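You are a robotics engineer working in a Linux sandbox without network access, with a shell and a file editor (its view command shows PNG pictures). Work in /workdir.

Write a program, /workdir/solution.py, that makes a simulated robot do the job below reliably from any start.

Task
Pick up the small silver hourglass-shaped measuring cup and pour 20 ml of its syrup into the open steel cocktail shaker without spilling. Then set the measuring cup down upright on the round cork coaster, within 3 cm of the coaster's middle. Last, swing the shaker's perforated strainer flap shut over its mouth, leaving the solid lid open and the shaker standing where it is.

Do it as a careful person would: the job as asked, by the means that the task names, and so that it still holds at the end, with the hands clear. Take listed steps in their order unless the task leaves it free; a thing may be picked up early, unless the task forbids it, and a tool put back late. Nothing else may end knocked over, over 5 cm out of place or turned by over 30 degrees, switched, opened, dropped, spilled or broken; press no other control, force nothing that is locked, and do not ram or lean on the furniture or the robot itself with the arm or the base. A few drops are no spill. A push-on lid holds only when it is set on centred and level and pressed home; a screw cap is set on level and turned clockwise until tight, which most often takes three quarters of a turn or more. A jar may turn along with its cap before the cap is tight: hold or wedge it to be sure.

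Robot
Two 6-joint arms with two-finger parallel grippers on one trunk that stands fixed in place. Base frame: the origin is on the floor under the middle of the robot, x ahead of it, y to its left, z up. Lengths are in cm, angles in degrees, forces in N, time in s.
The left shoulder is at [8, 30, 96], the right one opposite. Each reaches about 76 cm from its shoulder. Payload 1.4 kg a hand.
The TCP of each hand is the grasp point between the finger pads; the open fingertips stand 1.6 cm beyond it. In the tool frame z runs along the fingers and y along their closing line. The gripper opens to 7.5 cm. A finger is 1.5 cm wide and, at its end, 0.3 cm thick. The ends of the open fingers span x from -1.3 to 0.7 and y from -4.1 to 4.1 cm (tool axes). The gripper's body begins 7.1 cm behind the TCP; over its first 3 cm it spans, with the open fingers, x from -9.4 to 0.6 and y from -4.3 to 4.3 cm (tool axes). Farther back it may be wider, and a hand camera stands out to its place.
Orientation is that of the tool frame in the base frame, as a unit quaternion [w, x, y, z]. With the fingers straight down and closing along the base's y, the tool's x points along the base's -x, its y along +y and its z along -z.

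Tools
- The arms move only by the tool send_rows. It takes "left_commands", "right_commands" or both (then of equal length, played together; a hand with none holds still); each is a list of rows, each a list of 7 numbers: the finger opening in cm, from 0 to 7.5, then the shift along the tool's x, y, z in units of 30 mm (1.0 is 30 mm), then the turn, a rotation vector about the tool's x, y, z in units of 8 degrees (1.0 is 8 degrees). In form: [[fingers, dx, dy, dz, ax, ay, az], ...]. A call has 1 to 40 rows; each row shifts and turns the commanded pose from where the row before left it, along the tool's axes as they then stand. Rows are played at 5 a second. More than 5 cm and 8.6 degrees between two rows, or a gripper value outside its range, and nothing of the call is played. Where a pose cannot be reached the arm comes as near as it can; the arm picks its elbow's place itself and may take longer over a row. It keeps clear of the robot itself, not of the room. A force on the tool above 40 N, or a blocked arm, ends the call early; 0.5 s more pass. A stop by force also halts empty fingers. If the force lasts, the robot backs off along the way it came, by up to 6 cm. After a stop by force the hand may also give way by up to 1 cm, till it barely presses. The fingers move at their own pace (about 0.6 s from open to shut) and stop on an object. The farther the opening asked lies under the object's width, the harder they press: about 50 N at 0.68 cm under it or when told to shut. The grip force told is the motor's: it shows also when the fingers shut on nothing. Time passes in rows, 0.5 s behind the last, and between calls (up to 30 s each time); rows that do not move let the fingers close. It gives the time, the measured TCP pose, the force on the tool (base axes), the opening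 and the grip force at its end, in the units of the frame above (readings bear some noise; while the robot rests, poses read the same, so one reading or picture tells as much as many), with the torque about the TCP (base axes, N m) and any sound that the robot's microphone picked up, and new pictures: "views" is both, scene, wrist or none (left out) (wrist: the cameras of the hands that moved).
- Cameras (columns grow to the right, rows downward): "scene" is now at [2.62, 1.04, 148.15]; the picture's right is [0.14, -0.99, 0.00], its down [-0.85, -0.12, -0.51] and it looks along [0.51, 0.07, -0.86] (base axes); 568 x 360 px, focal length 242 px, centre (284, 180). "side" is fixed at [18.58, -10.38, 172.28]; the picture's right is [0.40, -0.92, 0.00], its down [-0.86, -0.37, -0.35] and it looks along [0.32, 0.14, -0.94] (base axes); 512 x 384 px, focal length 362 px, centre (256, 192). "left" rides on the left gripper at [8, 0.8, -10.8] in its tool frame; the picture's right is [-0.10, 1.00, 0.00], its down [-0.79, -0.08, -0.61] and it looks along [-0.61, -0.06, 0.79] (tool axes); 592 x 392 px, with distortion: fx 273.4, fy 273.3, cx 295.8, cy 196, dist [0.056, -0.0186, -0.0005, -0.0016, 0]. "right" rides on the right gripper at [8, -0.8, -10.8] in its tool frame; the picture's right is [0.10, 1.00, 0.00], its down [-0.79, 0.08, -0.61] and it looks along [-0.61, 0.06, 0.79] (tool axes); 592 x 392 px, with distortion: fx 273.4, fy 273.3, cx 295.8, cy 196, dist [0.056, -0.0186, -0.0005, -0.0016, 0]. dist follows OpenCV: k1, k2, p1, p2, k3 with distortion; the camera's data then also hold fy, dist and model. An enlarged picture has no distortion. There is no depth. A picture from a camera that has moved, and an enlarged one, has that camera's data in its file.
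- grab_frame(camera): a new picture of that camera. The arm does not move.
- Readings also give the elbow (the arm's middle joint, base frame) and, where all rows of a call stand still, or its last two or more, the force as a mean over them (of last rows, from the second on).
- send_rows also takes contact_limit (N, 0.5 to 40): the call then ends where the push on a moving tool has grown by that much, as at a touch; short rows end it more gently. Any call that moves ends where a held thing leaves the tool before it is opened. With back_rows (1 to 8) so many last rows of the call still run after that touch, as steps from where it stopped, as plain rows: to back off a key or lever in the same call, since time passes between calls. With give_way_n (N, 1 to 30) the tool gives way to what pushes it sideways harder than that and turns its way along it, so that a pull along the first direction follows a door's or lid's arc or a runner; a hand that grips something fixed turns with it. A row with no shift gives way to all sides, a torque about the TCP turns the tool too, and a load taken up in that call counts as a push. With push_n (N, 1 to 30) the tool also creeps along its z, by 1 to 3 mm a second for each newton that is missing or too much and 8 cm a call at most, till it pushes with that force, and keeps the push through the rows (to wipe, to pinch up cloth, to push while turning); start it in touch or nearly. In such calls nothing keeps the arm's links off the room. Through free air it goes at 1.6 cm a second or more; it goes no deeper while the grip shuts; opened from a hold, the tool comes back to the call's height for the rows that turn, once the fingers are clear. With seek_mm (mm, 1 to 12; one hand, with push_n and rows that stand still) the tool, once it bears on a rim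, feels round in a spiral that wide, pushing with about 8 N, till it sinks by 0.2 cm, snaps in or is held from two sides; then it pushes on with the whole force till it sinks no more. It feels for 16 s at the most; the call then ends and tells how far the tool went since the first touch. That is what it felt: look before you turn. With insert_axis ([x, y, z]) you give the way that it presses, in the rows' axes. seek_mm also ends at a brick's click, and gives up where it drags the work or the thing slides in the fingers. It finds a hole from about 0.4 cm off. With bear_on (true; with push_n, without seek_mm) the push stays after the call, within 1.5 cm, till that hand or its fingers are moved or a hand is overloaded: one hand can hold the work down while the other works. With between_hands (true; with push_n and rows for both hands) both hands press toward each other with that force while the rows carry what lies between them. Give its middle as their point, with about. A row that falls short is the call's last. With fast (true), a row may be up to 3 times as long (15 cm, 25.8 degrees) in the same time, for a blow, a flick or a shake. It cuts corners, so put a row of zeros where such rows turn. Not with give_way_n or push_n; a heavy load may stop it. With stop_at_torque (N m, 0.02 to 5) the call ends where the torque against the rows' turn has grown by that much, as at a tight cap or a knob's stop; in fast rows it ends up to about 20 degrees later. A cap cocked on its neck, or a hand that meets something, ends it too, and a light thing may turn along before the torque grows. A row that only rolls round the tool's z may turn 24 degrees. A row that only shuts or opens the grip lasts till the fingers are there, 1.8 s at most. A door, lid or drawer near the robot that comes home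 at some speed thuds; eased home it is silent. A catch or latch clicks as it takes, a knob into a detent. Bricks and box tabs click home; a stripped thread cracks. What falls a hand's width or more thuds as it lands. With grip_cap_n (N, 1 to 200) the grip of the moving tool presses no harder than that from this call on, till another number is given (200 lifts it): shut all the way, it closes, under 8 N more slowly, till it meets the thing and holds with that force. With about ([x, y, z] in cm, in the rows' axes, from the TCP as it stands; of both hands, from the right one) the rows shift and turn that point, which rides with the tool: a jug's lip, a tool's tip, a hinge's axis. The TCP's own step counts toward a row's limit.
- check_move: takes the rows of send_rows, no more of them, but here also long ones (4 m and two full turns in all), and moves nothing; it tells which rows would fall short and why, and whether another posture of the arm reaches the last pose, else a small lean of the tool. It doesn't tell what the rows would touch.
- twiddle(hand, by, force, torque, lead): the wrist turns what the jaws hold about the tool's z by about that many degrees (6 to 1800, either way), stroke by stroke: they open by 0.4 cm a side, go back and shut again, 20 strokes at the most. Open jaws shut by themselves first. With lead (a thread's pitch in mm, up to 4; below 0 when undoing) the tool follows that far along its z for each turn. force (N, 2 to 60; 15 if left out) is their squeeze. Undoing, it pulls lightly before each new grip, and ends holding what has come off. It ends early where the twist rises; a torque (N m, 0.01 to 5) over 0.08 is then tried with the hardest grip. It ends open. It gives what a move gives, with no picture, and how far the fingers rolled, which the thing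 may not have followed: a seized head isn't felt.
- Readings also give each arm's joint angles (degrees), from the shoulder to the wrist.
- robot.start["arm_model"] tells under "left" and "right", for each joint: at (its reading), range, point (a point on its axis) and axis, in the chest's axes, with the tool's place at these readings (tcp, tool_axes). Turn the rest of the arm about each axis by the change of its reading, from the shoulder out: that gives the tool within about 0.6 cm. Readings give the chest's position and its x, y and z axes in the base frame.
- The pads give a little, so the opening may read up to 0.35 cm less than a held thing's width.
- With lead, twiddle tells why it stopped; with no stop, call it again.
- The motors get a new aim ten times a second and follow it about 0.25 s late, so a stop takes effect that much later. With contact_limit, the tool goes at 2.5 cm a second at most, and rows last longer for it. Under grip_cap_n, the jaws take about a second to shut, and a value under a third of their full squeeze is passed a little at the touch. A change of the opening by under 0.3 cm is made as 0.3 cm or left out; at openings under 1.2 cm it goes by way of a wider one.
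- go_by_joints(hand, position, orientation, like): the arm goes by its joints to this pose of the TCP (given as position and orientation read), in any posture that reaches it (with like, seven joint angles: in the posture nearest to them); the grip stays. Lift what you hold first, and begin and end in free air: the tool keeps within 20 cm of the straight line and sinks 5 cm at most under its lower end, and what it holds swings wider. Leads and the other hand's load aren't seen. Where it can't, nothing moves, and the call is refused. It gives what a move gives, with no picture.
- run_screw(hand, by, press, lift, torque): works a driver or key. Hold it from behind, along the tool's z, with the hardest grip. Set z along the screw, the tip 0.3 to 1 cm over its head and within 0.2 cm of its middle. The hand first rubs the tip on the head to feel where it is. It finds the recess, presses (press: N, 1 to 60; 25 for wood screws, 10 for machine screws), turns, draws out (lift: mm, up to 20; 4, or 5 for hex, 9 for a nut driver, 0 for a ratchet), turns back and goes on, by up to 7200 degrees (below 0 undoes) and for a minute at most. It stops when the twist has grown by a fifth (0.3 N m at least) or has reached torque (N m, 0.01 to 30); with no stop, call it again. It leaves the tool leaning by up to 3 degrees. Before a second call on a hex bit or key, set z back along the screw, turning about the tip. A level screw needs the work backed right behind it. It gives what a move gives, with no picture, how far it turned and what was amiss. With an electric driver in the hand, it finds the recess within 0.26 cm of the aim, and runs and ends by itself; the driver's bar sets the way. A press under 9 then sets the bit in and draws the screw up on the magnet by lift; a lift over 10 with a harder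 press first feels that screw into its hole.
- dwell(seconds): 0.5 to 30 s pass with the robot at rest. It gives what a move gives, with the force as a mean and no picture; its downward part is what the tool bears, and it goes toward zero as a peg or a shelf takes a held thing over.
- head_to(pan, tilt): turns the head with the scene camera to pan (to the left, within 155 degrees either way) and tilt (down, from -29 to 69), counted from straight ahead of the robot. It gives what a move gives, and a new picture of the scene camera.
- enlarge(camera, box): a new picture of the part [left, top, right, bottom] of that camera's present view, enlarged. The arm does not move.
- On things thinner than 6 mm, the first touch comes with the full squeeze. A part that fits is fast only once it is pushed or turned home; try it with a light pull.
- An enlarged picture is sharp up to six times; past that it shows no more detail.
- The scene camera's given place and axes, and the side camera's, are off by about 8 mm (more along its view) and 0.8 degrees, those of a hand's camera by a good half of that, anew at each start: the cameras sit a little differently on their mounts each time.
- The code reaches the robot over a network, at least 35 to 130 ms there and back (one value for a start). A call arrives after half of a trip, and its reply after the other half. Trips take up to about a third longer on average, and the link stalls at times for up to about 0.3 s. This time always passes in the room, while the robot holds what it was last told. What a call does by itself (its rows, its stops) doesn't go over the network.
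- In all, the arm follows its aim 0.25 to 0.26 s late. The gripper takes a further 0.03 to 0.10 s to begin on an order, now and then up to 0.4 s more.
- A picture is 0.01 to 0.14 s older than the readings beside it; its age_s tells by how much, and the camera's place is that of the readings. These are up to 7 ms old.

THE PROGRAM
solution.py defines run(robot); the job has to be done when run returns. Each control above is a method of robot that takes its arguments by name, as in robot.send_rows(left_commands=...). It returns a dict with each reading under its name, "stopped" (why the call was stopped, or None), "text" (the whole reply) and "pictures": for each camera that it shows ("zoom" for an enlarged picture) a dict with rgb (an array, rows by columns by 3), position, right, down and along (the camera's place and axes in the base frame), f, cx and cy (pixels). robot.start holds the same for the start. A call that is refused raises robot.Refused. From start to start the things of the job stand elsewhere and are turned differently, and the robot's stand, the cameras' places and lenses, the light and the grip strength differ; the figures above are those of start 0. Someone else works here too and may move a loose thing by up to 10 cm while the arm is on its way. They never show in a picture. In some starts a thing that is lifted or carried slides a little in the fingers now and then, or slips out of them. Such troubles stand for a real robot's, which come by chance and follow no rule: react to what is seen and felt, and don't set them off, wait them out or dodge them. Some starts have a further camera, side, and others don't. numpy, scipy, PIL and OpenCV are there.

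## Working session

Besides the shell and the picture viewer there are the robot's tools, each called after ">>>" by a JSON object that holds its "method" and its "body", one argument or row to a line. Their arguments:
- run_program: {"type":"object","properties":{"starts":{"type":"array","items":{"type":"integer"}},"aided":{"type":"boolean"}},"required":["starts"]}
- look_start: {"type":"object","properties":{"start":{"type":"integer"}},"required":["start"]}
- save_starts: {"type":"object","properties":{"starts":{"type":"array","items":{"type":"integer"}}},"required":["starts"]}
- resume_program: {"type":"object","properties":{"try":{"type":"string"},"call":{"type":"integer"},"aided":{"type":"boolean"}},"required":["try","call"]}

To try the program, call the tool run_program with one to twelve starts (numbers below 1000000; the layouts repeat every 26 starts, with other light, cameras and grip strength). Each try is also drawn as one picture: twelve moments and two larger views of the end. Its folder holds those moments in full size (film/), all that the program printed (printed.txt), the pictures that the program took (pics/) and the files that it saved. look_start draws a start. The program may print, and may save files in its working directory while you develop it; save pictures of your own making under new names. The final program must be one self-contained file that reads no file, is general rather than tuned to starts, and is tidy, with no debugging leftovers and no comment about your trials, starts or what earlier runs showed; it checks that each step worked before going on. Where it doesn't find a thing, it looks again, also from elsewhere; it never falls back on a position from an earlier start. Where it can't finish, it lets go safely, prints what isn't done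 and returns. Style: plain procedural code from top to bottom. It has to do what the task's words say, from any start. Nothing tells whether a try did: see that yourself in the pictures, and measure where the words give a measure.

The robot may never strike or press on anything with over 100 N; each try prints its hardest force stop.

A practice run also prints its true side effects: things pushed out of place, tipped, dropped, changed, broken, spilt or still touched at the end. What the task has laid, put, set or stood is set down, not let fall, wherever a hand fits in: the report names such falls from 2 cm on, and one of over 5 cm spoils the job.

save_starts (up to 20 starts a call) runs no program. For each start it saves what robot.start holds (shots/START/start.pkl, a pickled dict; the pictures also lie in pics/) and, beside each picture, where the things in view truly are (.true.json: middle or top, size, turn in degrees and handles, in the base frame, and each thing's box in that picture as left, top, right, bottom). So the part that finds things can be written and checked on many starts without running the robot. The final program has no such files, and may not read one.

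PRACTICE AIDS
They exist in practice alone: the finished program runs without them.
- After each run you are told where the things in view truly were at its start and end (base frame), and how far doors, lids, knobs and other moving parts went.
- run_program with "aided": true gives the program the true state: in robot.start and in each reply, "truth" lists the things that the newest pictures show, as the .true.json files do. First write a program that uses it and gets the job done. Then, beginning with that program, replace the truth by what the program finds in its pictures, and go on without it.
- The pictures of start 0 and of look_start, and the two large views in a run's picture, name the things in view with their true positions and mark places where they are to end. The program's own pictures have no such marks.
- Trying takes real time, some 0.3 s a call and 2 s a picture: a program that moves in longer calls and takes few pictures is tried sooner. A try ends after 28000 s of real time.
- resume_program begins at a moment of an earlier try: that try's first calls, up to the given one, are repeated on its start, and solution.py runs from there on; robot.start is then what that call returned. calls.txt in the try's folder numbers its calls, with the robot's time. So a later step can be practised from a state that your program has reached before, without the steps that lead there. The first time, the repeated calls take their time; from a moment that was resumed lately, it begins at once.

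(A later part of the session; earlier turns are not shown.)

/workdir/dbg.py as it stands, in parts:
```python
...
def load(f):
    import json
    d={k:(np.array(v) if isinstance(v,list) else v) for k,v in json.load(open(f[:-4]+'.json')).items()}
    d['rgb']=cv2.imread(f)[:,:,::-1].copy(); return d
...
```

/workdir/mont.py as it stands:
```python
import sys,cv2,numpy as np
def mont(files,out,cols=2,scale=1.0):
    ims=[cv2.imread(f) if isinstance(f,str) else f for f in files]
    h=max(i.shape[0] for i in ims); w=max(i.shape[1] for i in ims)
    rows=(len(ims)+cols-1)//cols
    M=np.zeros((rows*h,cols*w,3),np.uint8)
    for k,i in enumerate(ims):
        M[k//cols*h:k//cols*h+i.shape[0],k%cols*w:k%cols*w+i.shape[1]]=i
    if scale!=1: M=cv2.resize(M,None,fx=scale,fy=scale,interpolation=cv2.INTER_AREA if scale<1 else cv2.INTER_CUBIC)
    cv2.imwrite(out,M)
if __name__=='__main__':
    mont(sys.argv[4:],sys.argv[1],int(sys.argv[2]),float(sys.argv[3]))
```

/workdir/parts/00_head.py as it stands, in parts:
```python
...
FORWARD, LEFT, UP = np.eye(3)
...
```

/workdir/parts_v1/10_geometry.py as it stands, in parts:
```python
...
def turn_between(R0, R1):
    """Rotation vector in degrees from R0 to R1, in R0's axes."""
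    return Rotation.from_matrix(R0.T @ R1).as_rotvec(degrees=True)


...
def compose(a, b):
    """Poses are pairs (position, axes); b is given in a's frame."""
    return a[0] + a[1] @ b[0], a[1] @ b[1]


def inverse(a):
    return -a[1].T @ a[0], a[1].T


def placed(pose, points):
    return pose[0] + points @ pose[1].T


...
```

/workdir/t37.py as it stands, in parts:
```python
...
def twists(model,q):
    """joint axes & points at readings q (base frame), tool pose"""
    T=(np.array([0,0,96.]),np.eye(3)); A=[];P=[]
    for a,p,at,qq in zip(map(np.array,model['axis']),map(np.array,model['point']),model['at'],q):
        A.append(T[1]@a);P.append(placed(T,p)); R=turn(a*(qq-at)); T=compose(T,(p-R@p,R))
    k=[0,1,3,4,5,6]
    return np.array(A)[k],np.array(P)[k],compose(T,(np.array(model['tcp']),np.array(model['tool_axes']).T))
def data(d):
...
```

```bash
cd /workdir; ls runs/025_start18 runs/025_start18/film; awk '$1>=155 && $1<=196' runs/025_start18/log.txt | grep -v " survey " | cut -c1-220; python3 mont.py v/a.png 3 0.8 runs/025_start18/fit30_grip.jpg runs/025_start18/fit31_grip.jpg runs/025_start18/fit22_grip.jpg
```

```text
runs/025_start18:
calibrate01.pkl.gz
calibrate02.pkl.gz
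calls.txt
film
film.png
fit01_calibrate.jpg
fit02_calibrate.jpg
fit03_level.jpg
fit04_level.jpg
fit05_level.jpg
fit06_sight.jpg
fit07_sight.jpg
fit08_sight.jpg
fit09_grip.jpg
fit10_grip.jpg
fit11_sight.jpg
fit12_grip.jpg
fit13_grip.jpg
fit14_sight.jpg
fit15_grip.jpg
fit16_sight.jpg
fit17_grip.jpg
fit18_sight.jpg
fit19_grip.jpg
fit20_sight.jpg
fit21_grip.jpg
fit22_grip.jpg
fit23_level.jpg
fit24_level.jpg
fit25_level.jpg
fit26_sight.jpg
fit27_sight.jpg
fit28_sight.jpg
fit29_grip.jpg
fit30_grip.jpg
fit31_grip.jpg
grip09.pkl.gz
grip10.pkl.gz
grip12.pkl.gz
grip13.pkl.gz
grip15.pkl.gz
grip17.pkl.gz
grip19.pkl.gz
grip21.pkl.gz
grip22.pkl.gz
grip29.pkl.gz
grip30.pkl.gz
grip31.pkl.gz
level03.pkl.gz
level04.pkl.gz
level05.pkl.gz
level23.pkl.gz
level24.pkl.gz
level25.pkl.gz
log.txt
pics
printed.txt
sight06.pkl.gz
sight07.pkl.gz
sight08.pkl.gz
sight11.pkl.gz
sight14.pkl.gz
sight16.pkl.gz
sight18.pkl.gz
sight20.pkl.gz
sight26.pkl.gz
sight27.pkl.gz
sight28.pkl.gz
solution.py

runs/025_start18/film:
00_0s.png
01_10s.png
02_27s.png
03_53s.png
04_74s.png
05_93s.png
06_109s.png
07_128s.png
08_154s.png
09_184s.png
10_206s.png
11_232s.png
156 rows r 6 [ 51.  -17.   79.1] lag [-0.1 -0.1 -0.6] lead [-0.2  0.2 -0.4] F [ 3.1 -0.9 -3.1] w 3.88 q [  6.  38.   0. 118. -19.  49. -39.] 
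157 rows r 3 [ 50.8 -17.1  79.6] lag [-0.4 -0.2 -0.9] lead [0.  0.1 0.4] F [ 0.7  0.1 -3.3] w 3.88 q [  6.  37.   0. 118. -18.  49. -39.] 
158 rows r 2 [ 50.9 -17.   79.8] lag [-0.6 -0.2 -1. ] lead [0.3 0.2 0.8] F [-0.3  0.5 -3.1] w 3.88 q [  6.  37.   0. 118. -18.  49. -39.] 
159 rows r 2 [ 51.1 -17.   80. ] lag [-0.6 -0.1 -1.1] lead [0.6 0.2 1. ] F [-0.8  0.9 -2.7] w 3.88 q [  6.  37.   0. 117. -18.  49. -39.] 
159    true cup [50.2, -17.3, 78.4] 1
159 grip [5.51 0.1  2.34] z[-0.86 -0.02 -0.52] 0.57 lean [ 0.79 -0.84] #29
165 rows r 9 [ 56.2 -18.3  81. ] lag [-0.4  0.1 -0.1] lead [0.6 0.2 1. ] F [-3.7 -0.7  1.2] w 3.88 q [  6.  40.   0. 109. -18.  55. -33.] 
166 rows r 3 [ 56.2 -18.5  80.4] lag [-0.3  0.1  0.1] lead [ 0.4 -0.   0.2] F [-3.4 -0.5  1.7] w 3.88 q [  6.  41.   0. 109. -18.  56. -33.] 
166    true cup [55.2, -18.6, 79.0] 1
166 grip [5.5  0.06 2.35] z[-0.86 -0.01 -0.51] 0.68 lean [-0.15  0.47] #30
169 rows r 7 [ 58.7 -16.6  81.1] lag [-0.1 -0.3  0.2] lead [ 0.4 -0.   0.2] F [-5.1 -0.9  0.5] w 3.91 q [  8.  44.   0. 101. -16.  58. -31.] 
169    true cup [57.9, -16.1, 78.1] 12
169 grip [6.09 0.73 4.5 ] z[-0.82 -0.06 -0.56] 0.54 lean [-0.34 -3.85] #31
169 TROUBLE the cup slides in the fingers
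176 rows r 7 [ 58.5 -16.8  82.1] lag [-0.6 -0.2 -1.5] lead [ 0.4 -0.   0.2] F [-0.6  0.1 -3.6] w 3.91 q [  8.  42.   0. 101. -12.  58. -31.] 
179 rows r 12 [58.1 -7.4 81.6] lag [-0.3 -0.2  0. ] lead [ 0.4 -0.   0.2] F [-3.2 -1.3  0.6] w 3.94 q [ 20.  45.   0.  96. -12.  69. -26.] 
180 rows r 2 [58.1 -7.4 81.3] lag [-0.3 -0.2 -0. ] lead [ 0.4 -0.   0.2] F [-2.1 -1.5  0.2] w 3.94 q [ 20.  46.   0.  95. -12.  69. -26.] 
181 rows r 2 [58.1 -7.4 81.1] lag [-0.4 -0.2  0.1] lead [ 0.4 -0.   0.2] F [-2.8 -1.2  1.7] w 3.94 q [ 20.  46.   0.  95. -12.  69. -26.] 
182 rows r 2 [58.2 -7.4 80.9] lag [-0.3 -0.2  0.2] lead [ 0.4 -0.   0.2] F [-4.3 -1.8  2.4] w 3.94 q [ 20.  46.   0.  95. -13.  69. -26.] 
183 rows r 2 [58.4 -7.3 81. ] lag [-0.1 -0.1  0.5] lead [ 0.4 -0.   0.2] F [-2.4 -1.   2.4] w 3.94 q [ 20.  47.   0.  95. -14.  69. -26.] 
184 rows r 2 [58.5 -7.3 81. ] lag [ 0.  -0.1  0.9] lead [ 0.4 -0.   0.2] F [-3.5 -1.8  1.6] w 3.94 q [ 20.  47.   0.  95. -14.  69. -26.] 
185 rows r 2 [58.7 -7.2 80.9] lag [ 0.2 -0.   1.1] lead [ 0.4 -0.   0.2] F [-4.1 -1.8  3.3] w 3.94 q [ 20.  47.   0.  95. -15.  69. -26.] 
186 rows r 2 [58.9 -7.2 80.9] lag [0.4 0.  1.4] lead [ 0.4 -0.   0.2] F [-3.6 -1.4  3.7] w 3.94 q [ 20.  47.   0.  95. -16.  69. -26.] 
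186 pressed [2.04 1.7  1.49 1.37 1.39 1.39 1.35 1.31]
187 rows r 2 [58.8 -7.1 80.9] lag [0.4 0.1 0.5] lead [ 0.4 -0.   0.2] F [-3.4 -1.   1.6] w 3.94 q [ 20.  47.   0.  95. -16.  69. -26.] 
188 rows r 4 [58.7 -7.3 80.7] lag [ 0.2 -0.1  0.2] lead [ 0.4 -0.   0.2] F [-1.8 -0.7  0.5] w 7.45 q [ 20.  47.   0.  95. -15.  70. -26.] 
192 rows r 15 [ 53.8 -13.8  85.9] lag [ 0.1  0.1 -0.4] lead [ 0.4 -0.   0.2] F [ 3.9  2.  -0.5] w 7.45 q [ 14.  30.   0. 111. -10.  64. -31.] 
192 route 0.09 3 [ 30. -35.  96.] z[ 0.44  0.37 -0.82]
196 rows r 15 [ 29.7 -34.9  95.6] lag [-0.3  0.1 -0.4] lead [0. 0. 0.] F [ 1.1  1.  -2.1] w 7.45 q [-22. -18.   0. 126.  55.  63. -62.] 
196    true cup [57.2, -7.1, 76.4] 0
196    true cup [57.2, -7.1, 76.4] 0
196 carry right 52.47 6 2.20 90 50
196 TROUBLE there is no clear way for the cup
196    true cup [57.2, -7.1, 76.4] 0
196    true cup [57.2, -7.1, 76.4] 0
196 carry right 54.02 6 2.20 90 50
196 TROUBLE there is no clear way for the cup
196    true cup [57.2, -7.1, 76.4] 0
196    true cup [57.2, -7.1, 76.4] 0
196 carry right 52.55 6 2.20 90 50
196 TROUBLE there is no clear way for the cup
196    true cup [57.2, -7.1, 76.4] 0
196    true cup [57.2, -7.1, 76.4] 0
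196 carry right 54.52 6 2.20 90 50
196 TROUBLE there is no clear way for the cup
196    true cup [57.2, -7.1, 76.4] 0
196    true cup [57.2, -7.1, 76.4] 0
196 carry right 51.28 6 2.20 90 50
196 TROUBLE there is no clear way for the cup
196    true cup [57.2, -7.1, 76.4] 0
196    true cup [57.2, -7.1, 76.4] 0
196 carry right 53.23 6 2.20 90 50
196 TROUBLE there is no clear way for the cup
196    true cup [57.2, -7.1, 76.4] 0
196    true cup [57.2, -7.1, 76.4] 0
196 carry right 52.70 6 2.20 90 50
196 TROUBLE there is no clear way for the cup
196    true cup [57.2, -7.1, 76.4] 0
196    true cup [57.2, -7.1, 76.4] 0
196 carry right 54.07 6 2.20 90 50
196 TROUBLE there is no clear way for the cup
```

```bash
cd /workdir; awk '$1>=192 && $1<=275' runs/025_start5/log.txt | grep -v " survey " | cut -c1-220; python3 mont.py v/b.png 3 0.8 runs/025_start5/fit30_level.jpg runs/025_start5/fit4[012]_grip.jpg runs/025_start5/fit39_grip.jpg runs/025_start5/fit29_grip.jpg
```

```text
192 rows l 12 [29.8 34.7 95.6] lag [-0.2 -0.3 -0.4] lead [0. 0. 0.] F [ 0.9 -1.  -0.5] w 7.42 q [-23. -20.   0. 130.  51.  60. -63.] 
192    true cup [54.3, 27.8, 76.4] 0
192    true cup [54.3, 27.8, 76.4] 0
192    true cup [54.3, 27.8, 76.4] 0
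192 level 6.24 0.12 0.28 lean [ 0.06 -0.06] #30
192 level 6.22 0.13 0.29 lean [ 0.12 -0.12] #31
192 level 6.21 0.15 0.29 lean [-0.02  0.17] #32
192 content None {'keep': np.float64(5.7739993290330105), 'aim': np.float64(5.7739993290330105)}
192 carry left 4.61 11 12.20 -60 -40
192 route 1.00 1 [51.11 34.16 82.36] z[ 0.43 -0.75 -0.5 ]
201 rows l 12 [50.9 34.3 82.4] lag [-0.2  0.2  0. ] lead [0. 0. 0.] F [-3.6 -2.1  1.1] w 7.42 q [-20.  37.   0. 103.  21.  33. -76.] 
201    true cup [54.3, 27.8, 76.4] 0
201 sight cup [-0.61  1.27 -0.04] 0.67 lean [ 1.72 -3.85] #33
209 rows l 7 [52.9 31.  80.7] lag [-0.1  0.1  0.1] lead [0. 0. 0.] F [-3.8 -1.6  2.1] w 7.42 q [-13.  39.   0. 103.  13.  39. -67.] 
209    true cup [54.3, 27.8, 76.4] 0
209 sight cup [-0.19  0.33 -0.11] 0.58 lean [ 0.64 -3.46] #34
212 rows l 7 [55.1 27.6 80.2] lag [0.2 0.1 0.6] lead [0. 0. 0.] F [-0.8  0.5  2.2] w 7.42 q [ -8.  41.   0. 103.   4.  40. -60.] 
213 rows l 2 [54.9 27.4 79.8] lag [0.2 0.1 0.6] lead [-0.1 -0.1 -0.5] F [-0.8  0.3  1.6] w 7.42 q [ -8.  41.   0. 103.   4.  40. -60.] 
213    true cup [54.3, 27.8, 76.4] 0
213 sight cup [-0.23  0.34  0.25] 0.64 lean [ 2.38 -3.43] #35
215 rows l 6 [54.7 27.7 77.4] lag [-0.  -0.2  0.4] lead [-0.1 -0.1 -0.5] F [-3.7 -0.5  1. ] w 7.42 q [ -9.  45.   0. 101.   4.  41. -60.] 
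216 rows l 2 [54.8 27.8 77.2] lag [-0.  -0.3  0.3] lead [-0.   0.1 -0.4] F [-4.  -1.5  1.9] w 7.42 q [ -9.  46.   0. 100.   5.  41. -61.] 
217 rows l 2 [54.9 28.  77.3] lag [ 0.1 -0.2  0.2] lead [ 0.   0.3 -0.3] F [-0.7  0.2  0.9] w 7.42 q [ -9.  46.   0. 100.   5.  41. -61.] 
221 rows l 8 [54.9 28.1 77.3] lag [ 0.  -0.1  0.1] lead [ 0.   0.3 -0.3] F [-1.4 -0.9  1.2] w 3.92 q [ -9.  46.   0. 100.   5.  41. -61.] 
223 rows l 6 [54.3 28.  78.1] lag [-0.6 -0.1 -1.2] lead [ 0.   0.3 -0.3] F [-0.4 -0.2 -2.9] w 3.92 q [ -9.  44.   0. 100.   8.  41. -61.] 
224 rows l 3 [54.9 27.9 79.4] lag [-0.5 -0.1 -1.1] lead [0.5 0.2 0.9] F [ 2.2 -0.1 -3.2] w 3.92 q [ -9.  42.   0. 100.   8.  41. -60.] 
224    true cup [54.3, 27.8, 78.4] 1
224 grip [5.39 0.06 2.85] z[-0.86 -0.02 -0.51] 0.66 lean [ 1.5  -3.48] #36
227 rows l 8 [58.9 25.2 80.8] lag [-0.2  0.4  0.1] lead [0.5 0.2 0.9] F [-4.9 -0.7 -0.4] w 3.92 q [ -5.  52.   0.  77.  28.  39. -68.] 
228 rows l 3 [58.8 24.7 80. ] lag [-0.1  0.5  0.1] lead [ 0.3 -0.3  0.1] F [-3.7 -0.3  1.1] w 3.92 q [ -5.  54.   0.  76.  28.  38. -69.] 
228    true cup [58.5, 24.8, 79.1] 1
228 grip [ 5.19 -0.08  3.04] z[-0.82  0.   -0.58] 0.67 lean [0.77 1.  ] #37
230 rows l 7 [61.4 21.8 80.1] lag [-0.   0.3  0.3] lead [ 0.3 -0.3  0.1] F [ 2.5 -0.2 -0.7] w 3.90 q [ -0.  59.   0.  63.  34.  43. -67.] 
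230    true cup [61.1, 22.0, 79.3] 5
230 grip [ 5.25 -0.22  2.9 ] z[-0.84  0.02 -0.54] 0.66 lean [ 2.67 -5.48] #38
234 rows l 8 [61.2 17.2 79.9] lag [-0.   0.5  0. ] lead [ 0.3 -0.3  0.1] F [-7.7  0.7  0.2] w 3.90 q [  4.  65.   0.  51.  44.  40. -74.] 
234    true cup [61.1, 17.5, 79.0] 3
234 grip [ 5.24 -0.23  2.92] z[-0.83  0.01 -0.55] 0.71 lean [ 0.36 -3.32] #39
238 rows l 11 [61.  11.6 83.3] lag [-0.3  0.3 -1.5] lead [ 0.3 -0.3  0.1] F [ 2.9  0.2 -1.2] w 3.90 q [ 10.  65.   0.  45.  47.  42. -67.] 
239 rows l 3 [61.1 11.6 84.8] lag [-0.3  0.3 -1.1] lead [ 0.3 -0.3  1.2] F [11.3 -0.9 -0.2] w 3.90 q [ 10.  62.   0.  47.  46.  43. -66.] 
239    true cup [60.8, 11.9, 83.7] 4
239 grip [ 5.27 -0.23  2.92] z[-0.85  0.02 -0.53] 0.75 lean [ 1.38 -5.37] #40
241 rows l 8 [60.9  6.9 84.8] lag [-0.4  0.4 -1.1] lead [ 0.3 -0.3  1.2] F [ 6.5 -1.1 -0.9] w 3.86 q [ 15.  62.   0.  48.  39.  44. -59.] 
241    true cup [60.3, 7.1, 84.0] 5
241 grip [ 4.76 -0.49  3.22] z[-0.73  0.03 -0.69] 0.43 lean [0.04 6.72] #41
247 rows l 11 [61.3  2.9 88.8] lag [-0.7  2.  -1.7] lead [ 0.3 -0.3  1.2] F [ 0.2 -0.9 -0.6] w 3.86 q [ 21.  73.   0.  15.  57.  56. -49.]  left hand out of reach, approached as far as the arm can: row 7 (row 7: the arm 
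248 rows l 5 [61.3  2.8 88.6] lag [-0.6  3.  -1.1] lead [ 0.3 -1.4  0.4] F [-0.1 -0.3 -1. ] w 3.86 q [ 21.  72.   0.  17.  56.  57. -49.]  left hand out of reach, approached as far as the arm can: row 1 (row 1: the arm i
249 rows l 5 [61.3  2.7 88.5] lag [-0.6  2.8 -1.4] lead [ 0.3 -1.3  0.6] F [-0.2  1.  -1.1] w 3.86 q [ 21.  72.   0.  17.  56.  57. -48.]  left hand out of reach, approached as far as the arm can: row 1 (row 1: the arm i
250 rows l 5 [61.2  2.6 88.5] lag [-0.7  2.6 -1.5] lead [ 0.3 -1.2  0.6] F [ 0.   0.4 -0.1] w 3.86 q [ 21.  72.   0.  16.  56.  58. -48.]  left hand out of reach, approached as far as the arm can: row 1 (row 1: the arm i
250 rows l 5 [61.2  2.5 88.5] lag [-0.8  2.5 -1.5] lead [ 0.3 -1.1  0.7] F [ 0.7  0.6 -1. ] w 3.86 q [ 22.  72.   0.  16.  57.  58. -48.]  left hand out of reach, approached as far as the arm can: row 1 (row 1: the arm i
250    true cup [60.6, 2.8, 87.8] 11
250 grip [ 5.15 -0.82  2.78] z[-0.83  0.08 -0.55] 0.67 lean [  6.42 -10.12] #42
256 rows l 10 [61.3 -2.8 83.9] lag [-0.2  0.1 -0.7] lead [0. 0. 0.] F [ 6.6 -3.8 -1.2] w 3.86 q [ 27.  59.   0.  58.  13.  65. -32.] 
257 rows l 3 [61.4 -2.9 84. ] lag [-0.2  0.2 -1.2] lead [ 0.1 -0.1  0.6] F [ 4.3 -1.5 -2.5] w 3.86 q [ 27.  59.   0.  58.  13.  65. -32.] 
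258 rows l 3 [61.5 -2.9 84.6] lag [-0.2  0.2 -1. ] lead [ 0.2 -0.1  1. ] F [ 3.5 -1.2 -0.9] w 3.86 q [ 27.  59.   0.  58.  13.  65. -32.] 
258    true cup [60.5, -2.7, 83.8] 3
258 grip [ 5.18 -0.8   2.76] z[-0.83  0.08 -0.55] 0.72 lean [ 1.87 -3.42] #43
261 rows l 9 [58.9 -5.1 80.2] lag [-0.2  0.  -0.4] lead [ 0.2 -0.1  1. ] F [ 2.8 -1.4 -0.8] w 3.86 q [ 32.  57.   0.  73.  -4.  76. -21.] 
262 rows l 3 [59.1 -5.1 80.3] lag [-0.1 -0.1  0.2] lead [ 0.2 -0.   0.5] F [ 0.5  0.4 -0.2] w 3.86 q [ 32.  57.   0.  73.  -4.  76. -21.] 
263 rows l 3 [59.2 -5.2 80.3] lag [ 0.1 -0.3  0.8] lead [ 0.1  0.1 -0.1] F [-2.2  2.3  0.5] w 3.86 q [ 32.  57.   0.  73.  -5.  76. -21.] 
264 rows l 3 [59.1 -5.1 80. ] lag [ 0.2 -0.4  1. ] lead [-0.1  0.3 -0.6] F [-2.1  1.5  1.1] w 3.86 q [ 32.  57.   0.  73.  -5.  76. -21.] 
264    true cup [57.9, -4.8, 79.3] 2
264 grip [ 5.17 -0.81  2.77] z[-0.83  0.09 -0.55] 0.61 lean [ 2.96 -2.15] #44
268 rows l 7 [56.1 -7.  78. ] lag [-0.2  0.2 -1. ] lead [-0.1  0.3 -0.6] F [ 5.3 -3.4 -1.7] w 3.86 q [ 35.  57.   0.  77.  -6.  79. -20.] 
269 rows l 3 [56.3 -7.3 79. ] lag [-0.2  0.2 -1.2] lead [ 0.2 -0.1  0.6] F [-0.2  0.1 -2.9] w 3.86 q [ 36.  56.   0.  77.  -7.  79. -19.] 
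270 rows l 2 [56.5 -7.4 79.7] lag [-0.1  0.2 -1. ] lead [ 0.2 -0.2  1.1] F [ 4.5 -4.  -3.4] w 3.86 q [ 36.  56.   0.  77.  -8.  79. -19.] 
270    true cup [55.3, -7.0, 78.9] 2
270 grip [ 5.14 -0.79  2.83] z[-0.83  0.08 -0.55] 0.68 lean [ 2.32 -2.99] #45
272 rows l 7 [ 54.7 -10.1  80.2] lag [-0.2  0.2 -1.1] lead [ 0.2 -0.2  1.1] F [ 0.3  0.5 -2.8] w 3.86 q [41. 55.  0. 78. -8. 91. -9.] 
272    true cup [53.4, -9.7, 79.4] 3
272 grip [ 5.12 -0.78  2.77] z[-0.83  0.08 -0.55] 0.72 lean [ 3.3  -2.18] #46
274 rows l 3 [ 54.6 -10.2  80.2] lag [-0.3  0.1 -0.6] lead [ 0.2 -0.2  1.1] F [ 2.1  0.  -0.8] w 3.86 q [41. 55.  0. 78. -8. 91. -9.] 
275 rows l 2 [ 54.7 -10.3  80.2] lag [-0.2 -0.1 -0.2] lead [ 0.3 -0.1  0.7] F [-0.4  0.2 -0.8] w 3.86 q [41. 55.  0. 78. -8. 91. -9.] 
```

View /workdir/v/a.png

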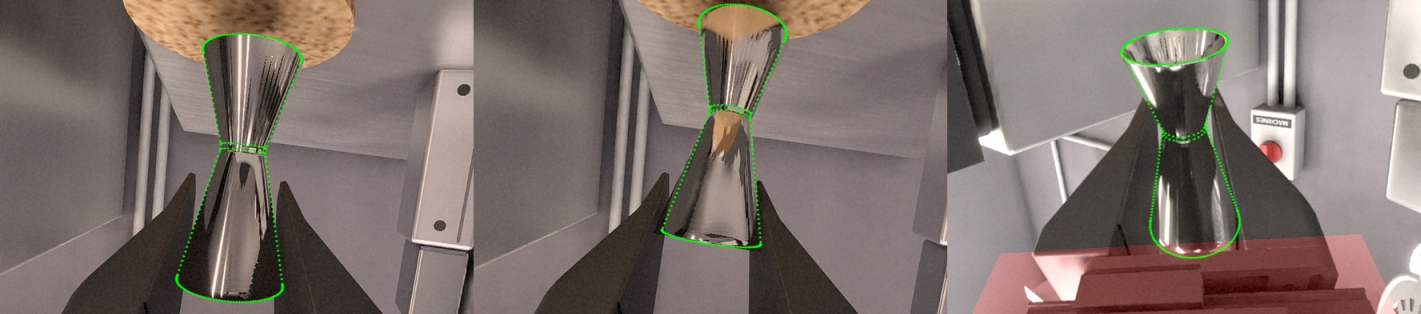

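View /workdir/v/b.png

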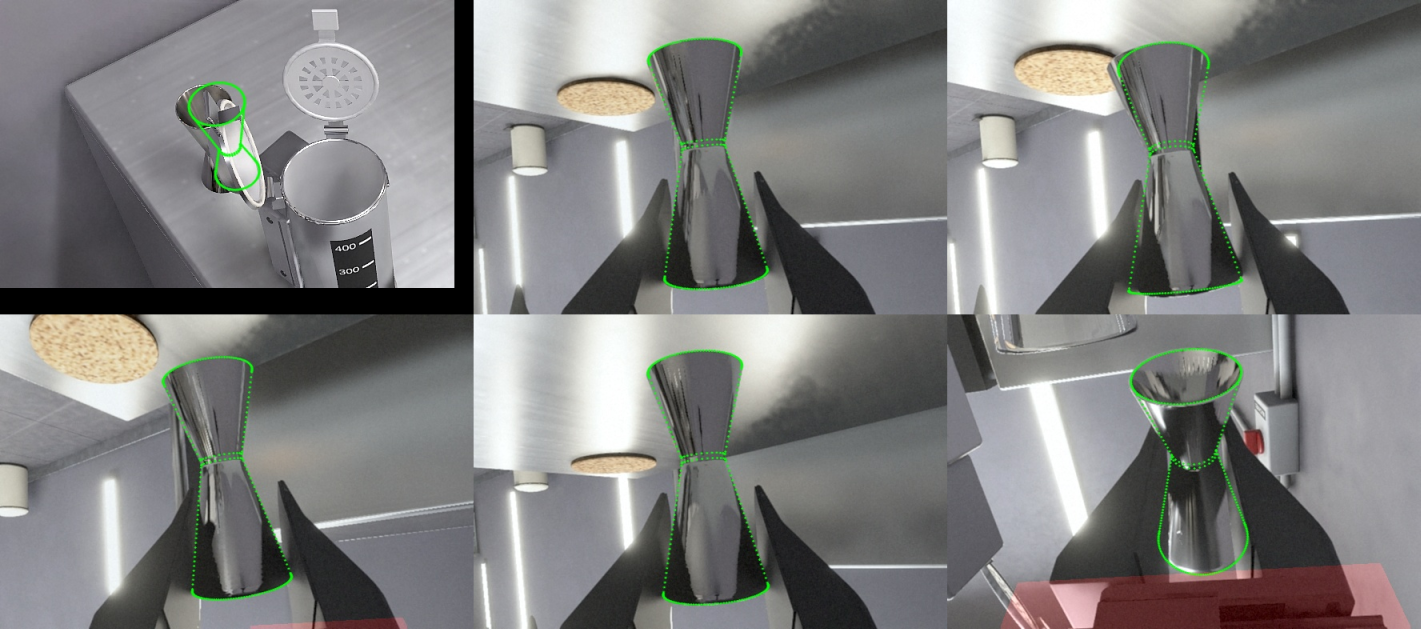

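View /workdir/runs/025_start18/film.png

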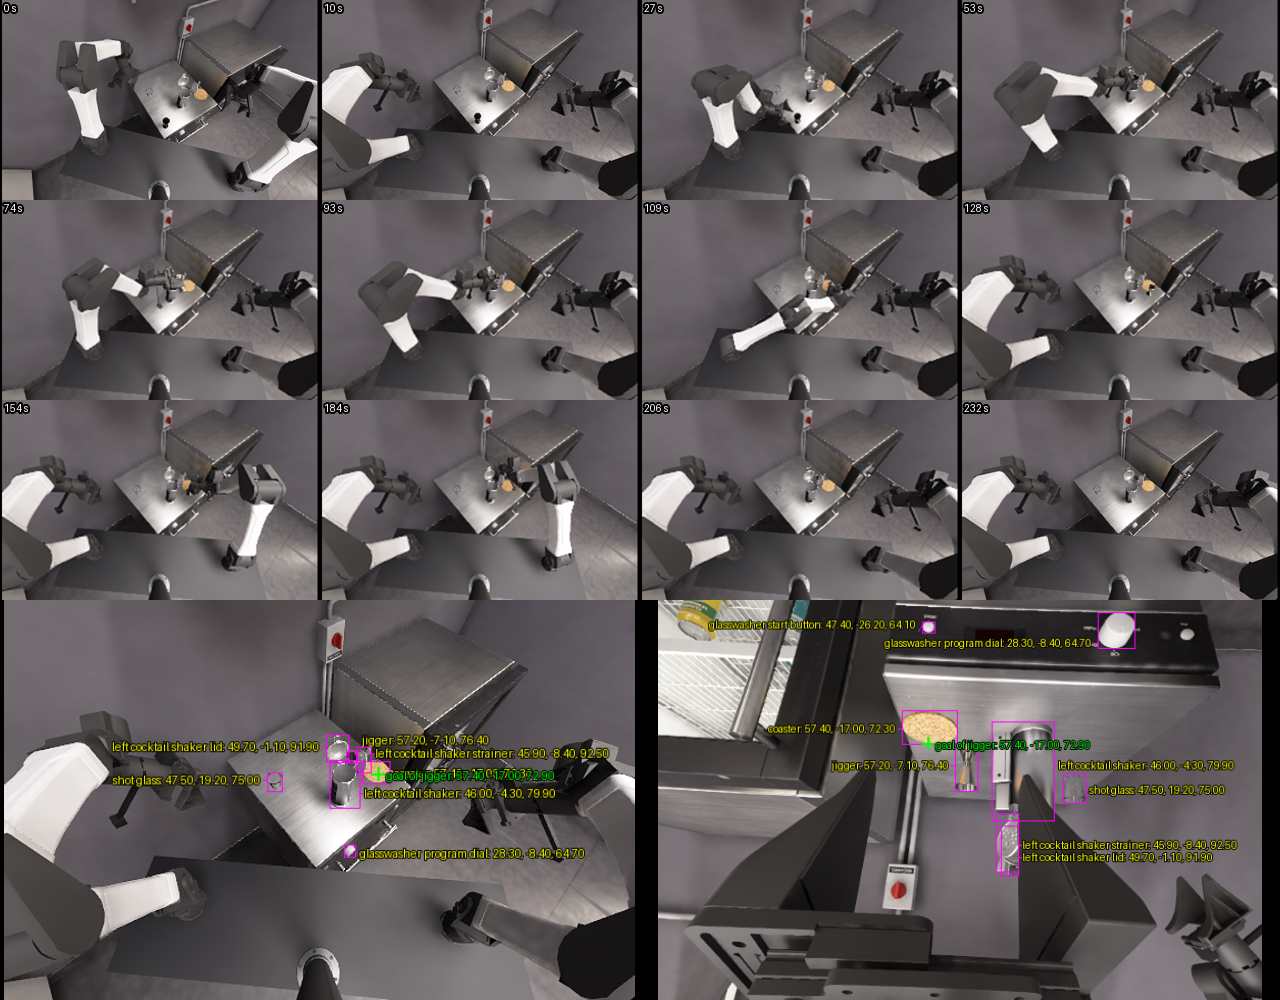

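```bash
cd /workdir; cat t37.py; echo ------; cat t44.py; echo -----; cat dev.py; echo ----; cat dbg.py; cat ed.py
```

```text
from dev import *
import gzip,re
def twists(model,q):
    """joint axes & points at readings q (base frame), tool pose"""
    T=(np.array([0,0,96.]),np.eye(3)); A=[];P=[]
    for a,p,at,qq in zip(map(np.array,model['axis']),map(np.array,model['point']),model['at'],q):
        A.append(T[1]@a);P.append(placed(T,p)); R=turn(a*(qq-at)); T=compose(T,(p-R@p,R))
    k=[0,1,3,4,5,6]
    return np.array(A)[k],np.array(P)[k],compose(T,(np.array(model['tcp']),np.array(model['tool_axes']).T))
def data(d):
    out={'left':[],'right':[]}
    for l in open(d+'/log.txt'):
        if ' rows ' in l:
            hand={'l':'left','r':'right'}[l.split()[2]]; q=np.array(re.search(r'q \[(.*?)\]',l).group(1).split(),float)
        if ' sight ' in l:
            name=l.split()[2]; qual=float(re.search(r'\] ([\d.]+) lean',l).group(1)); n=int(l.split('#')[1])
            pic,pose,prior,tr,t=pickle.load(gzip.open(d+'/sight%02d.pkl.gz'%n))
            if name=='cup': j=tr['jigger']; true=(np.array(j['centre'])-4.4*UP,np.eye(3))
            else: p,a=true_shaker({'truth':list(tr.values())}); true=(p,turn(a*UP))
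            out[hand].append((name,qual,q,pose,true,n))
    return out
if __name__=='__main__':
  for d in sys.argv[1:]:
    s=int(d.split('start')[1]); st=pickle.load(open('shots/%d/start.pkl'%s,'rb'))
    for hand,D in data(d).items():
        m=st['arm_model'][hand]; J=[];y=[]
        D=[x for x in D if x[1]>(.6 if x[0]=='cup' else .5)]
        if len(D)<3: continue
        for name,qual,q,pose,true,n in D:
            A,P,T=twists(m,q); X=pose[0]+(5*UP if name=='cup' else 0)
            w=turn_between(np.eye(3),true[1]@pose[1].T)
            J+= list(np.radians(np.cross(A,X-P)).T/.3)+list(A.T[:2]/1.); y+=list((placed(true,placed(inverse(pose),X))-X)/.3)+list(w[:2]/1.)
        J=np.array(J);y=np.array(y); dq=np.linalg.solve(J.T@J+np.eye(6)/16,J.T@y)
        r=(y-J@dq).reshape(-1,5)*[.3,.3,.3,1,1]; y=y.reshape(-1,5)*[.3,.3,.3,1,1]
        A,P,T=twists(m,m['at'])
        print(s,hand[0],len(D),'dq',dq.round(1),'raw',np.sqrt((y**2).mean(0)),'res',np.sqrt((r**2).mean(0)),'home',(np.radians(np.cross(A,T[0]-P)).T@dq).round(1),(A.T@dq).round(1))
------
from t37 import *
for d in sys.argv[1:]:
    s=int(d.split('start')[1]); st=pickle.load(open('shots/%d/start.pkl'%s,'rb')); print(s)
    for hand,D in data(d).items():
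        D=[x for x in D if x[1]>(.55 if x[0]=='cup' else .5)]
        print('  ',hand[0],' '.join('%s%d %s'%(x[0][0],x[2][0],(x[3][0]-x[4][0]).round(1)) for x in D[::2]))
-----
import glob,json,time,pickle,sys
exec(''.join(open(f).read() for f in sorted(glob.glob('parts/*.py'))))
exec(open('dbg.py').read())
def LOG(*a): pass
from layouts import lay
from mont import mont
def truth_scene(i):
    L=lay(i); d=L['T']['glasswasher program dial']; yaw=azimuth_of(d['axis'])
    F=turn(yaw*UP); c=np.array(d['centre'])*[1,1,0]+F@(turn(-45*UP)@np.array([54.6-28.3,5.6+8.4,0]))+72*UP
    sc=dict(top=(c+F@[0,-.4,0],F),shaker=(L['S'],turn(L['sig']*UP)),cup=(L['J'],np.eye(3)),coaster=(L['C'],np.eye(3)),opening=102.,offset=np.zeros(3))
    if L['G'] is not None: sc['glass']=(L['G'],np.eye(3))
    return sc
np.set_printoptions(precision=2,suppress=True,linewidth=170)
----
def truth(r,name):
    for t in r.get('truth',[]):
        if t['name']==name: return t
def true_shaker(r):
    t=truth(r,'left cocktail shaker'); return np.array(t['centre'])*[1,1,0]-1.55*heading(t['yaw']+90)+87.8*UP,t['yaw']+40
def draw(pic,sets,scale=1,gamma=.7):
    im=cv2.resize((255*(pic['rgb'][:,:,::-1]/255.)**gamma).astype(np.uint8),None,fx=scale,fy=scale,interpolation=cv2.INTER_CUBIC)
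    for P,c in sets:
        for u in (project(pic,P)+.5)*scale-.5:
            if abs(u).max()<1e4: cv2.circle(im,(int(u[0]*16),int(u[1]*16)),12,c,-1,cv2.LINE_AA,4)
    return im
def load(f):
    import json
    d={k:(np.array(v) if isinstance(v,list) else v) for k,v in json.load(open(f[:-4]+'.json')).items()}
    d['rgb']=cv2.imread(f)[:,:,::-1].copy(); return d
def show(pic,outline,pose,name,n=[0]):
    n[0]+=1; cv2.imwrite(f'fit{n[0]:02d}_{name}.png',draw(pic,[(outline_at(pic,outline,pose)[0],(0,255,0))]))

def sub(p,a,b,n=1):
    p='/workdir/parts/'+[f for f in __import__('os').listdir('/workdir/parts') if f.startswith(p)][0]
    s=open(p).read(); assert s.count(a)>=1,(p,a); open(p,'w').write(s.replace(a,b) if n==0 else s.replace(a,b,n))
def cut(p,a,b,new):
    p='/workdir/parts/'+[f for f in __import__('os').listdir('/workdir/parts') if f.startswith(p)][0]
    s=open(p).read(); i=s.index(a); j=s.index(b,i) if b else len(s); open(p,'w').write(s[:i]+new+s[j:])
```

```bash
cd /workdir; grep -v " rows \| survey " runs/025_start8/log.txt | cut -c1-200 | head -50; grep " survey " runs/025_start5/log.txt | grep glass
```

```text
7    true cup [35.1, 5.2, 76.4] 0
7 calibrate left [ 0.24  2.   -2.75] [ 0.69  0.   -0.3 ] 0.59 lean [-1.07  0.37] #1
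7    true cup [35.1, 5.2, 76.4] 0
7 calibrate right [ 2.29 10.64  2.08] [ 0.48  0.9  -3.01] 0.69 lean [-7.69  5.26] #2
7 level 7.83 0.67 0.76 lean [0.55 0.91] #3
7 level 7.82 0.64 0.78 lean [0.6  0.93] #4
7 level 7.83 0.67 0.77 lean [0.63 0.94] #5
7 content 24.80 {}
7 waist left 0.46 -80
7 route 0.95 3 [34.12 13.76 79.5 ] z[ 0.16 -0.93 -0.34]
19    true cup [35.1, 5.2, 76.4] 0
19 sight cup [-0.71  0.06 -0.15] 0.65 lean [ 1.96 -1.95] #6
26    true cup [35.1, 5.2, 76.4] 0
26 sight cup [-0.02 -0.6   0.01] 0.70 lean [ 0.93 -0.75] #7
29    true cup [35.1, 5.2, 76.4] 0
29 sight cup [-0.17  0.3  -0.2 ] 0.66 lean [ 0.54 -1.18] #8
39    true cup [35.0, 5.2, 78.5] 1
39 grip [ 2.44 -0.05  0.62] z[-0.93 -0.   -0.37] 0.69 lean [ 0.32 -0.  ] #9
39 route 0.66 3 [60.87 -5.07 86.95] z[ 0.93 -0.02 -0.37]
45    true cup [61.0, -4.1, 88.7] 1
45 grip [ 2.54 -0.06  0.49] z[-0.93 -0.   -0.36] 0.73 lean [ 1.27 -0.32] #10
45    true cup [61.0, -4.1, 88.7] 1
45 sight shaker [-0.65 -0.63  0.12] 0.62 lean [-0.75  0.65] #11
45 pour 0.77 [-1.7 90.  15.  14.  13.  12.  12.  13.  14. ]
45 route 0.34 3 [68.42  1.8  96.34] z[ 0.94 -0.03 -0.35]
54    true cup [68.2, 2.3, 97.8] 0
54 grip [ 2.51 -0.06  0.5 ] z[-0.93  0.01 -0.36] 0.74 lean [0.2  0.63] #12
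57    true cup [69.9, 0.9, 97.7] 17
57 grip [ 2.49 -0.03  0.53] z[-0.93  0.   -0.36] 0.77 lean [ 1.21 17.13] #13
57    true cup [69.9, 0.9, 97.7] 17
57 sight shaker [ 0.03  0.36 -0.01] 0.62 lean [-0.56  0.05] #14
61 tilt 18.00 17.77
65    true cup [70.7, -0.1, 95.9] 38
65 grip [ 2.5  -0.01  0.52] z[-0.93 -0.   -0.37] 0.65 lean [ 0.87 35.72] #15
65    true cup [70.7, -0.1, 95.9] 38
65 sight shaker [ 0.06 -0.04  0.14] 0.61 lean [-0.5   0.55] #16
70 tilt 40 40.32
74    true cup [70.9, -0.6, 99.7] 62
74 grip [ 2.51 -0.05  0.49] z[-0.93  0.01 -0.36] 0.68 lean [ 2.02 50.76] #17
74    true cup [70.9, -0.6, 99.7] 62
74 sight shaker [ 0.53  0.45 -0.14] 0.41 lean [ 0.27 -2.04] #18
78 tilt 61.38 61.36
80    true cup [71.4, -0.6, 100.3] 64
80 grip [ 2.44 -0.05  0.58] z[-0.94  0.   -0.35] 0.71 lean [ 1.75 51.7 ] #19
80    true cup [71.4, -0.6, 100.3] 64
80 sight shaker [-0.1  -0.07 -0.11] 0.40 lean [ 0.49 -2.27] #20
86 tilt 67.88 67.73
92    true cup [71.4, -0.5, 100.5] 66
92 grip [2.39 0.02 0.52] z[-0.96  0.   -0.29] 0.75 lean [ 5.69 52.34] #21
92 tilt 69.38 68.97
7 survey glass [36.22  2.37 72.  ] 0.30
7 survey glass [46.59 17.15 72.  ] 0.32
7 survey glass [ 55.52 -22.7   72.  ] 0.21
7 survey glass [36.66 18.18 72.  ] 0.24
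73 survey glass [45.76 -5.91 72.39] 0.31
73 survey glass [44.22 13.94 72.39] 0.34
73 survey glass [50.18 16.44 72.39] 0.29
73 survey glass [41.7  -2.88 72.39] 0.24
192 survey glass [44.68 13.65 71.46] 0.35
192 survey glass [52.83 25.95 71.46] 0.29
192 survey glass [58.01 29.1  71.46] 0.30
192 survey glass [36.12 16.37 71.46] 0.26
300 survey glass [43.57 15.59 71.56] 0.34
300 survey glass [49.11 -6.74 71.56] 0.34
300 survey glass [ 53.91 -22.59  71.56] 0.23
300 survey glass [35.08 18.26 71.56] 0.26
```

```bash
cd /workdir; export OMP_NUM_THREADS=1; cat > t45.py <<'E'
from t37 import *
from scipy.optimize import least_squares
for d in ['runs/024_start8','runs/024_start3','runs/024_start6','runs/024_start11','runs/024_start15','runs/024_start19','runs/024_start21']:
    s=int(d.split('start')[1]); st=pickle.load(open('shots/%d/start.pkl'%s,'rb'))
    for hand,D in data(d).items():
        m=st['arm_model'][hand]
        D=[x for x in D if x[1]>(.55 if x[0]=='cup' else .5)]
        if len(D)<3: continue
        def fk(q,dq): return twists(m,np.array(q)+np.insert(dq,2,0))[2]
        def res(dq):
            r=[]
            for name,qual,q,pose,true,n in D:
                E=compose(fk(q,dq),inverse(fk(q,np.zeros(6)))); X=pose[0]+(5*UP if name=='cup' else 0)
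                w=turn_between(np.eye(3),true[1]@(E[1]@pose[1]).T)
                r+=list((placed(true,placed(inverse(pose),X))-placed(E,X))/.3)+list(w[:2])
            return np.r_[r,dq/8]
        dq=least_squares(res,np.zeros(6)).x; r=res(dq)[:-6].reshape(-1,5)*[.3,.3,.3,1,1]
        a,b=fk(m['at'],dq),fk(m['at'],np.zeros(6))
        print(s,hand[0],len(D),'dq',dq.round(1),'res',np.sqrt((r**2).mean(0)),'home',(a[0]-b[0]).round(1),turn_between(np.eye(3),a[1]@b[1].T).round(1))
E
python3 t45.py; python3 -c "
import pickle
st=pickle.load(open('shots/8/start.pkl','rb')); print(st['arm_model']['right']); print(st['right_joint angles'],st['right_position'],st['right_orientation'])"; grep -v " rows \| survey " runs/025_start8/log.txt | cut -c1-200 | sed -n 50,75p
```

```text
8 l 10 dq [-0.3  1.6 -2.2  2.6 -0.3 -3.3] res [0.09 0.21 0.1  0.6  0.56] home [-0.1  0.3  0.1] [-0.3  1.9 -3.1]
8 r 3 dq [  1.3   8.5 -18.4  21.4   8.9   5.5] res [1.8  1.07 2.07 2.63 1.76] home [-0.4 -1.4  3.7] [-9.4 10.9 -3.4]
3 l 10 dq [ 0.2  0.6 -1.1  2.1  0.9 -1.1] res [0.25 0.26 0.13 0.66 0.7 ] home [-0.4  0.2  0.2] [ 0.9  1.6 -1.4]
3 r 6 dq [-1.  -0.5  3.3 -5.6 -2.3  1.1] res [0.26 0.13 0.19 1.31 1.48] home [ 0.6  0.2 -1.3] [ 2.3 -2.8 -2. ]
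6 l 10 dq [-0.8  2.3 -3.   3.6 -1.2  0.2] res [0.36 0.63 0.18 0.55 0.6 ] home [-0.2  0.1  0. ] [-1.2  2.9  1. ]
11 l 7 dq [-0.9  1.3 -1.9  2.7 -1.1 -0.2] res [0.22 0.12 0.24 1.33 1.57] home [-0.3  0.2  0.1] [-1.1  2.1  0.7]
11 r 6 dq [ 0.2 -1.5  2.8 -2.9 -0.6 -1.7] res [0.31 0.23 0.22 0.53 0.58] home [-0.1  0.1 -0.4] [ 0.6 -1.6  1.9]
15 l 6 dq [-0.8  1.5 -1.9  2.5 -1.5 -3.3] res [0.23 0.28 0.23 0.7  0.65] home [-0.2  0.3  0. ] [-1.6  2.  -2.5]
15 r 3 dq [ 0.8 -0.7  2.  -3.3 -0.2 -4.7] res [0.06 0.12 0.03 0.56 0.71] home [ 0.4  0.2 -0.5] [ 0.1 -2.   5.5]
19 l 7 dq [-0.1  0.5 -0.5  0.5  0.4 -0.6] res [0.12 0.13 0.08 0.41 0.51] home [-0.   0.2 -0.1] [ 0.4  0.6 -0.6]
19 r 3 dq [ 0.9 -0.8  1.5 -2.1  1.5  0.9] res [0.07 0.14 0.06 0.48 0.37] home [ 0.2  0.1 -0.2] [-1.5 -1.5 -0.1]
21 l 7 dq [-0.  -0.3  1.1 -1.9 -0.7 -0.9] res [0.14 0.23 0.2  0.53 0.46] home [ 0.2 -0.1 -0.4] [-0.7 -1.1 -0.9]
21 r 5 dq [ 1.1  0.7 -1.1  1.2  3.6 -0.2] res [0.07 0.16 0.15 0.72 0.85] home [ 0.  -0.4  0.1] [-3.6  0.8  1.4]
{'at': [-0.31, 26.28, 0.0, 93.32, 59.61, 89.54, -0.39], 'range': [[-148.0, 173.0], [-88.0, 118.0], [0.0, 0.0], [2.0, 175.0], [-88.0, 88.0], [2.0, 178.0], [-118.0, 118.0]], 'point': [[6.0, -30.0, -4.09], [8.0, -30.01, 0.0], [8.0, -30.01, 0.0], [19.69, -30.07, 23.67], [43.95, -30.2, 16.79], [48.01, -30.23, 9.44], [44.11, -30.18, 5.86]], 'axis': [[0.0, 0.0, 1.0], [0.0054, 1.0, 0.0], [0.0, 0.0, 0.0], [0.0054, 1.0, 0.0], [0.0054, 1.0, 0.0], [-0.9999, 0.0054, -0.0138], [0.0139, 0.0079, -0.9999]], 'slides': [False, False, False, False, False, False, False], 'tcp': [39.89, -30.08, -7.3], 'tool_axes': [[-0.9999, -0.0015, -0.0139], [-0.0016, 1.0, 0.0079], [0.0139, 0.0079, -0.9999]]}
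[-0.3, 26.3, 0.0, 93.3, 59.6, 89.5, -0.4] [39.89, -30.08, 88.69] [0.007, -0.001, 1.0, 0.004]
92 tilt 69.38 68.97
97 edge 1.79 [48.22 16.44 71.67]
97 route 0.49 4 [48.51 16.15 81.1 ] z[ 0.61 -0.73 -0.31]
106    true cup [48.0, 16.2, 82.9] 7
106 grip [ 2.85 -0.01  0.23] z[-0.98 -0.   -0.19] 0.75 lean [ 6.1  -5.61] #22
120 pressed [ 1.84  1.42  1.09  0.92  0.59  0.24  0.05 -0.1  -0.14 -0.18]
126 route 0.94 3 [30. 35. 96.] z[ 0.44 -0.37 -0.82]
130 level 5.28 1.19 0.73 lean [0.31 0.14] #23
130 level 5.31 1.28 0.78 lean [0.83 0.19] #24
130 level 5.32 1.15 0.76 lean [0.91 0.32] #25
130 content 5.70 {'keep': np.float64(4.795956674934331), 'aim': np.float64(4.795956674934331)}
130 carry right 1.60 9 2.20 20 20
130 route 0.56 1 [40.79 13.35 82.57] z[ 0.81  0.3  -0.5 ]
138    true cup [49.2, 16.3, 76.4] 0
138 sight cup [-0.7   4.11 -0.26] 0.36 lean [1.42 1.64] #26
138 TROUBLE the hand's camera doesn't find the cup
138 route 0.97 3 [ 30. -35.  96.] z[ 0.44  0.37 -0.82]
150 carry right 1.60 9 2.20 20 20
150 route 0.97 3 [40.79 13.35 82.57] z[ 0.81  0.3  -0.5 ]
159    true cup [49.2, 16.3, 76.4] 0
159 sight cup [-3.9   2.38  1.45] 0.33 lean [-1.67  3.49] #27
159 TROUBLE the hand's camera doesn't find the cup
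159 route 0.96 3 [ 30. -35.  96.] z[ 0.44  0.37 -0.82]
172 carry right 1.60 9 2.20 20 20
172 route 0.96 3 [40.79 13.36 82.57] z[ 0.81  0.3  -0.5 ]
180    true cup [49.2, 16.3, 76.4] 0
```

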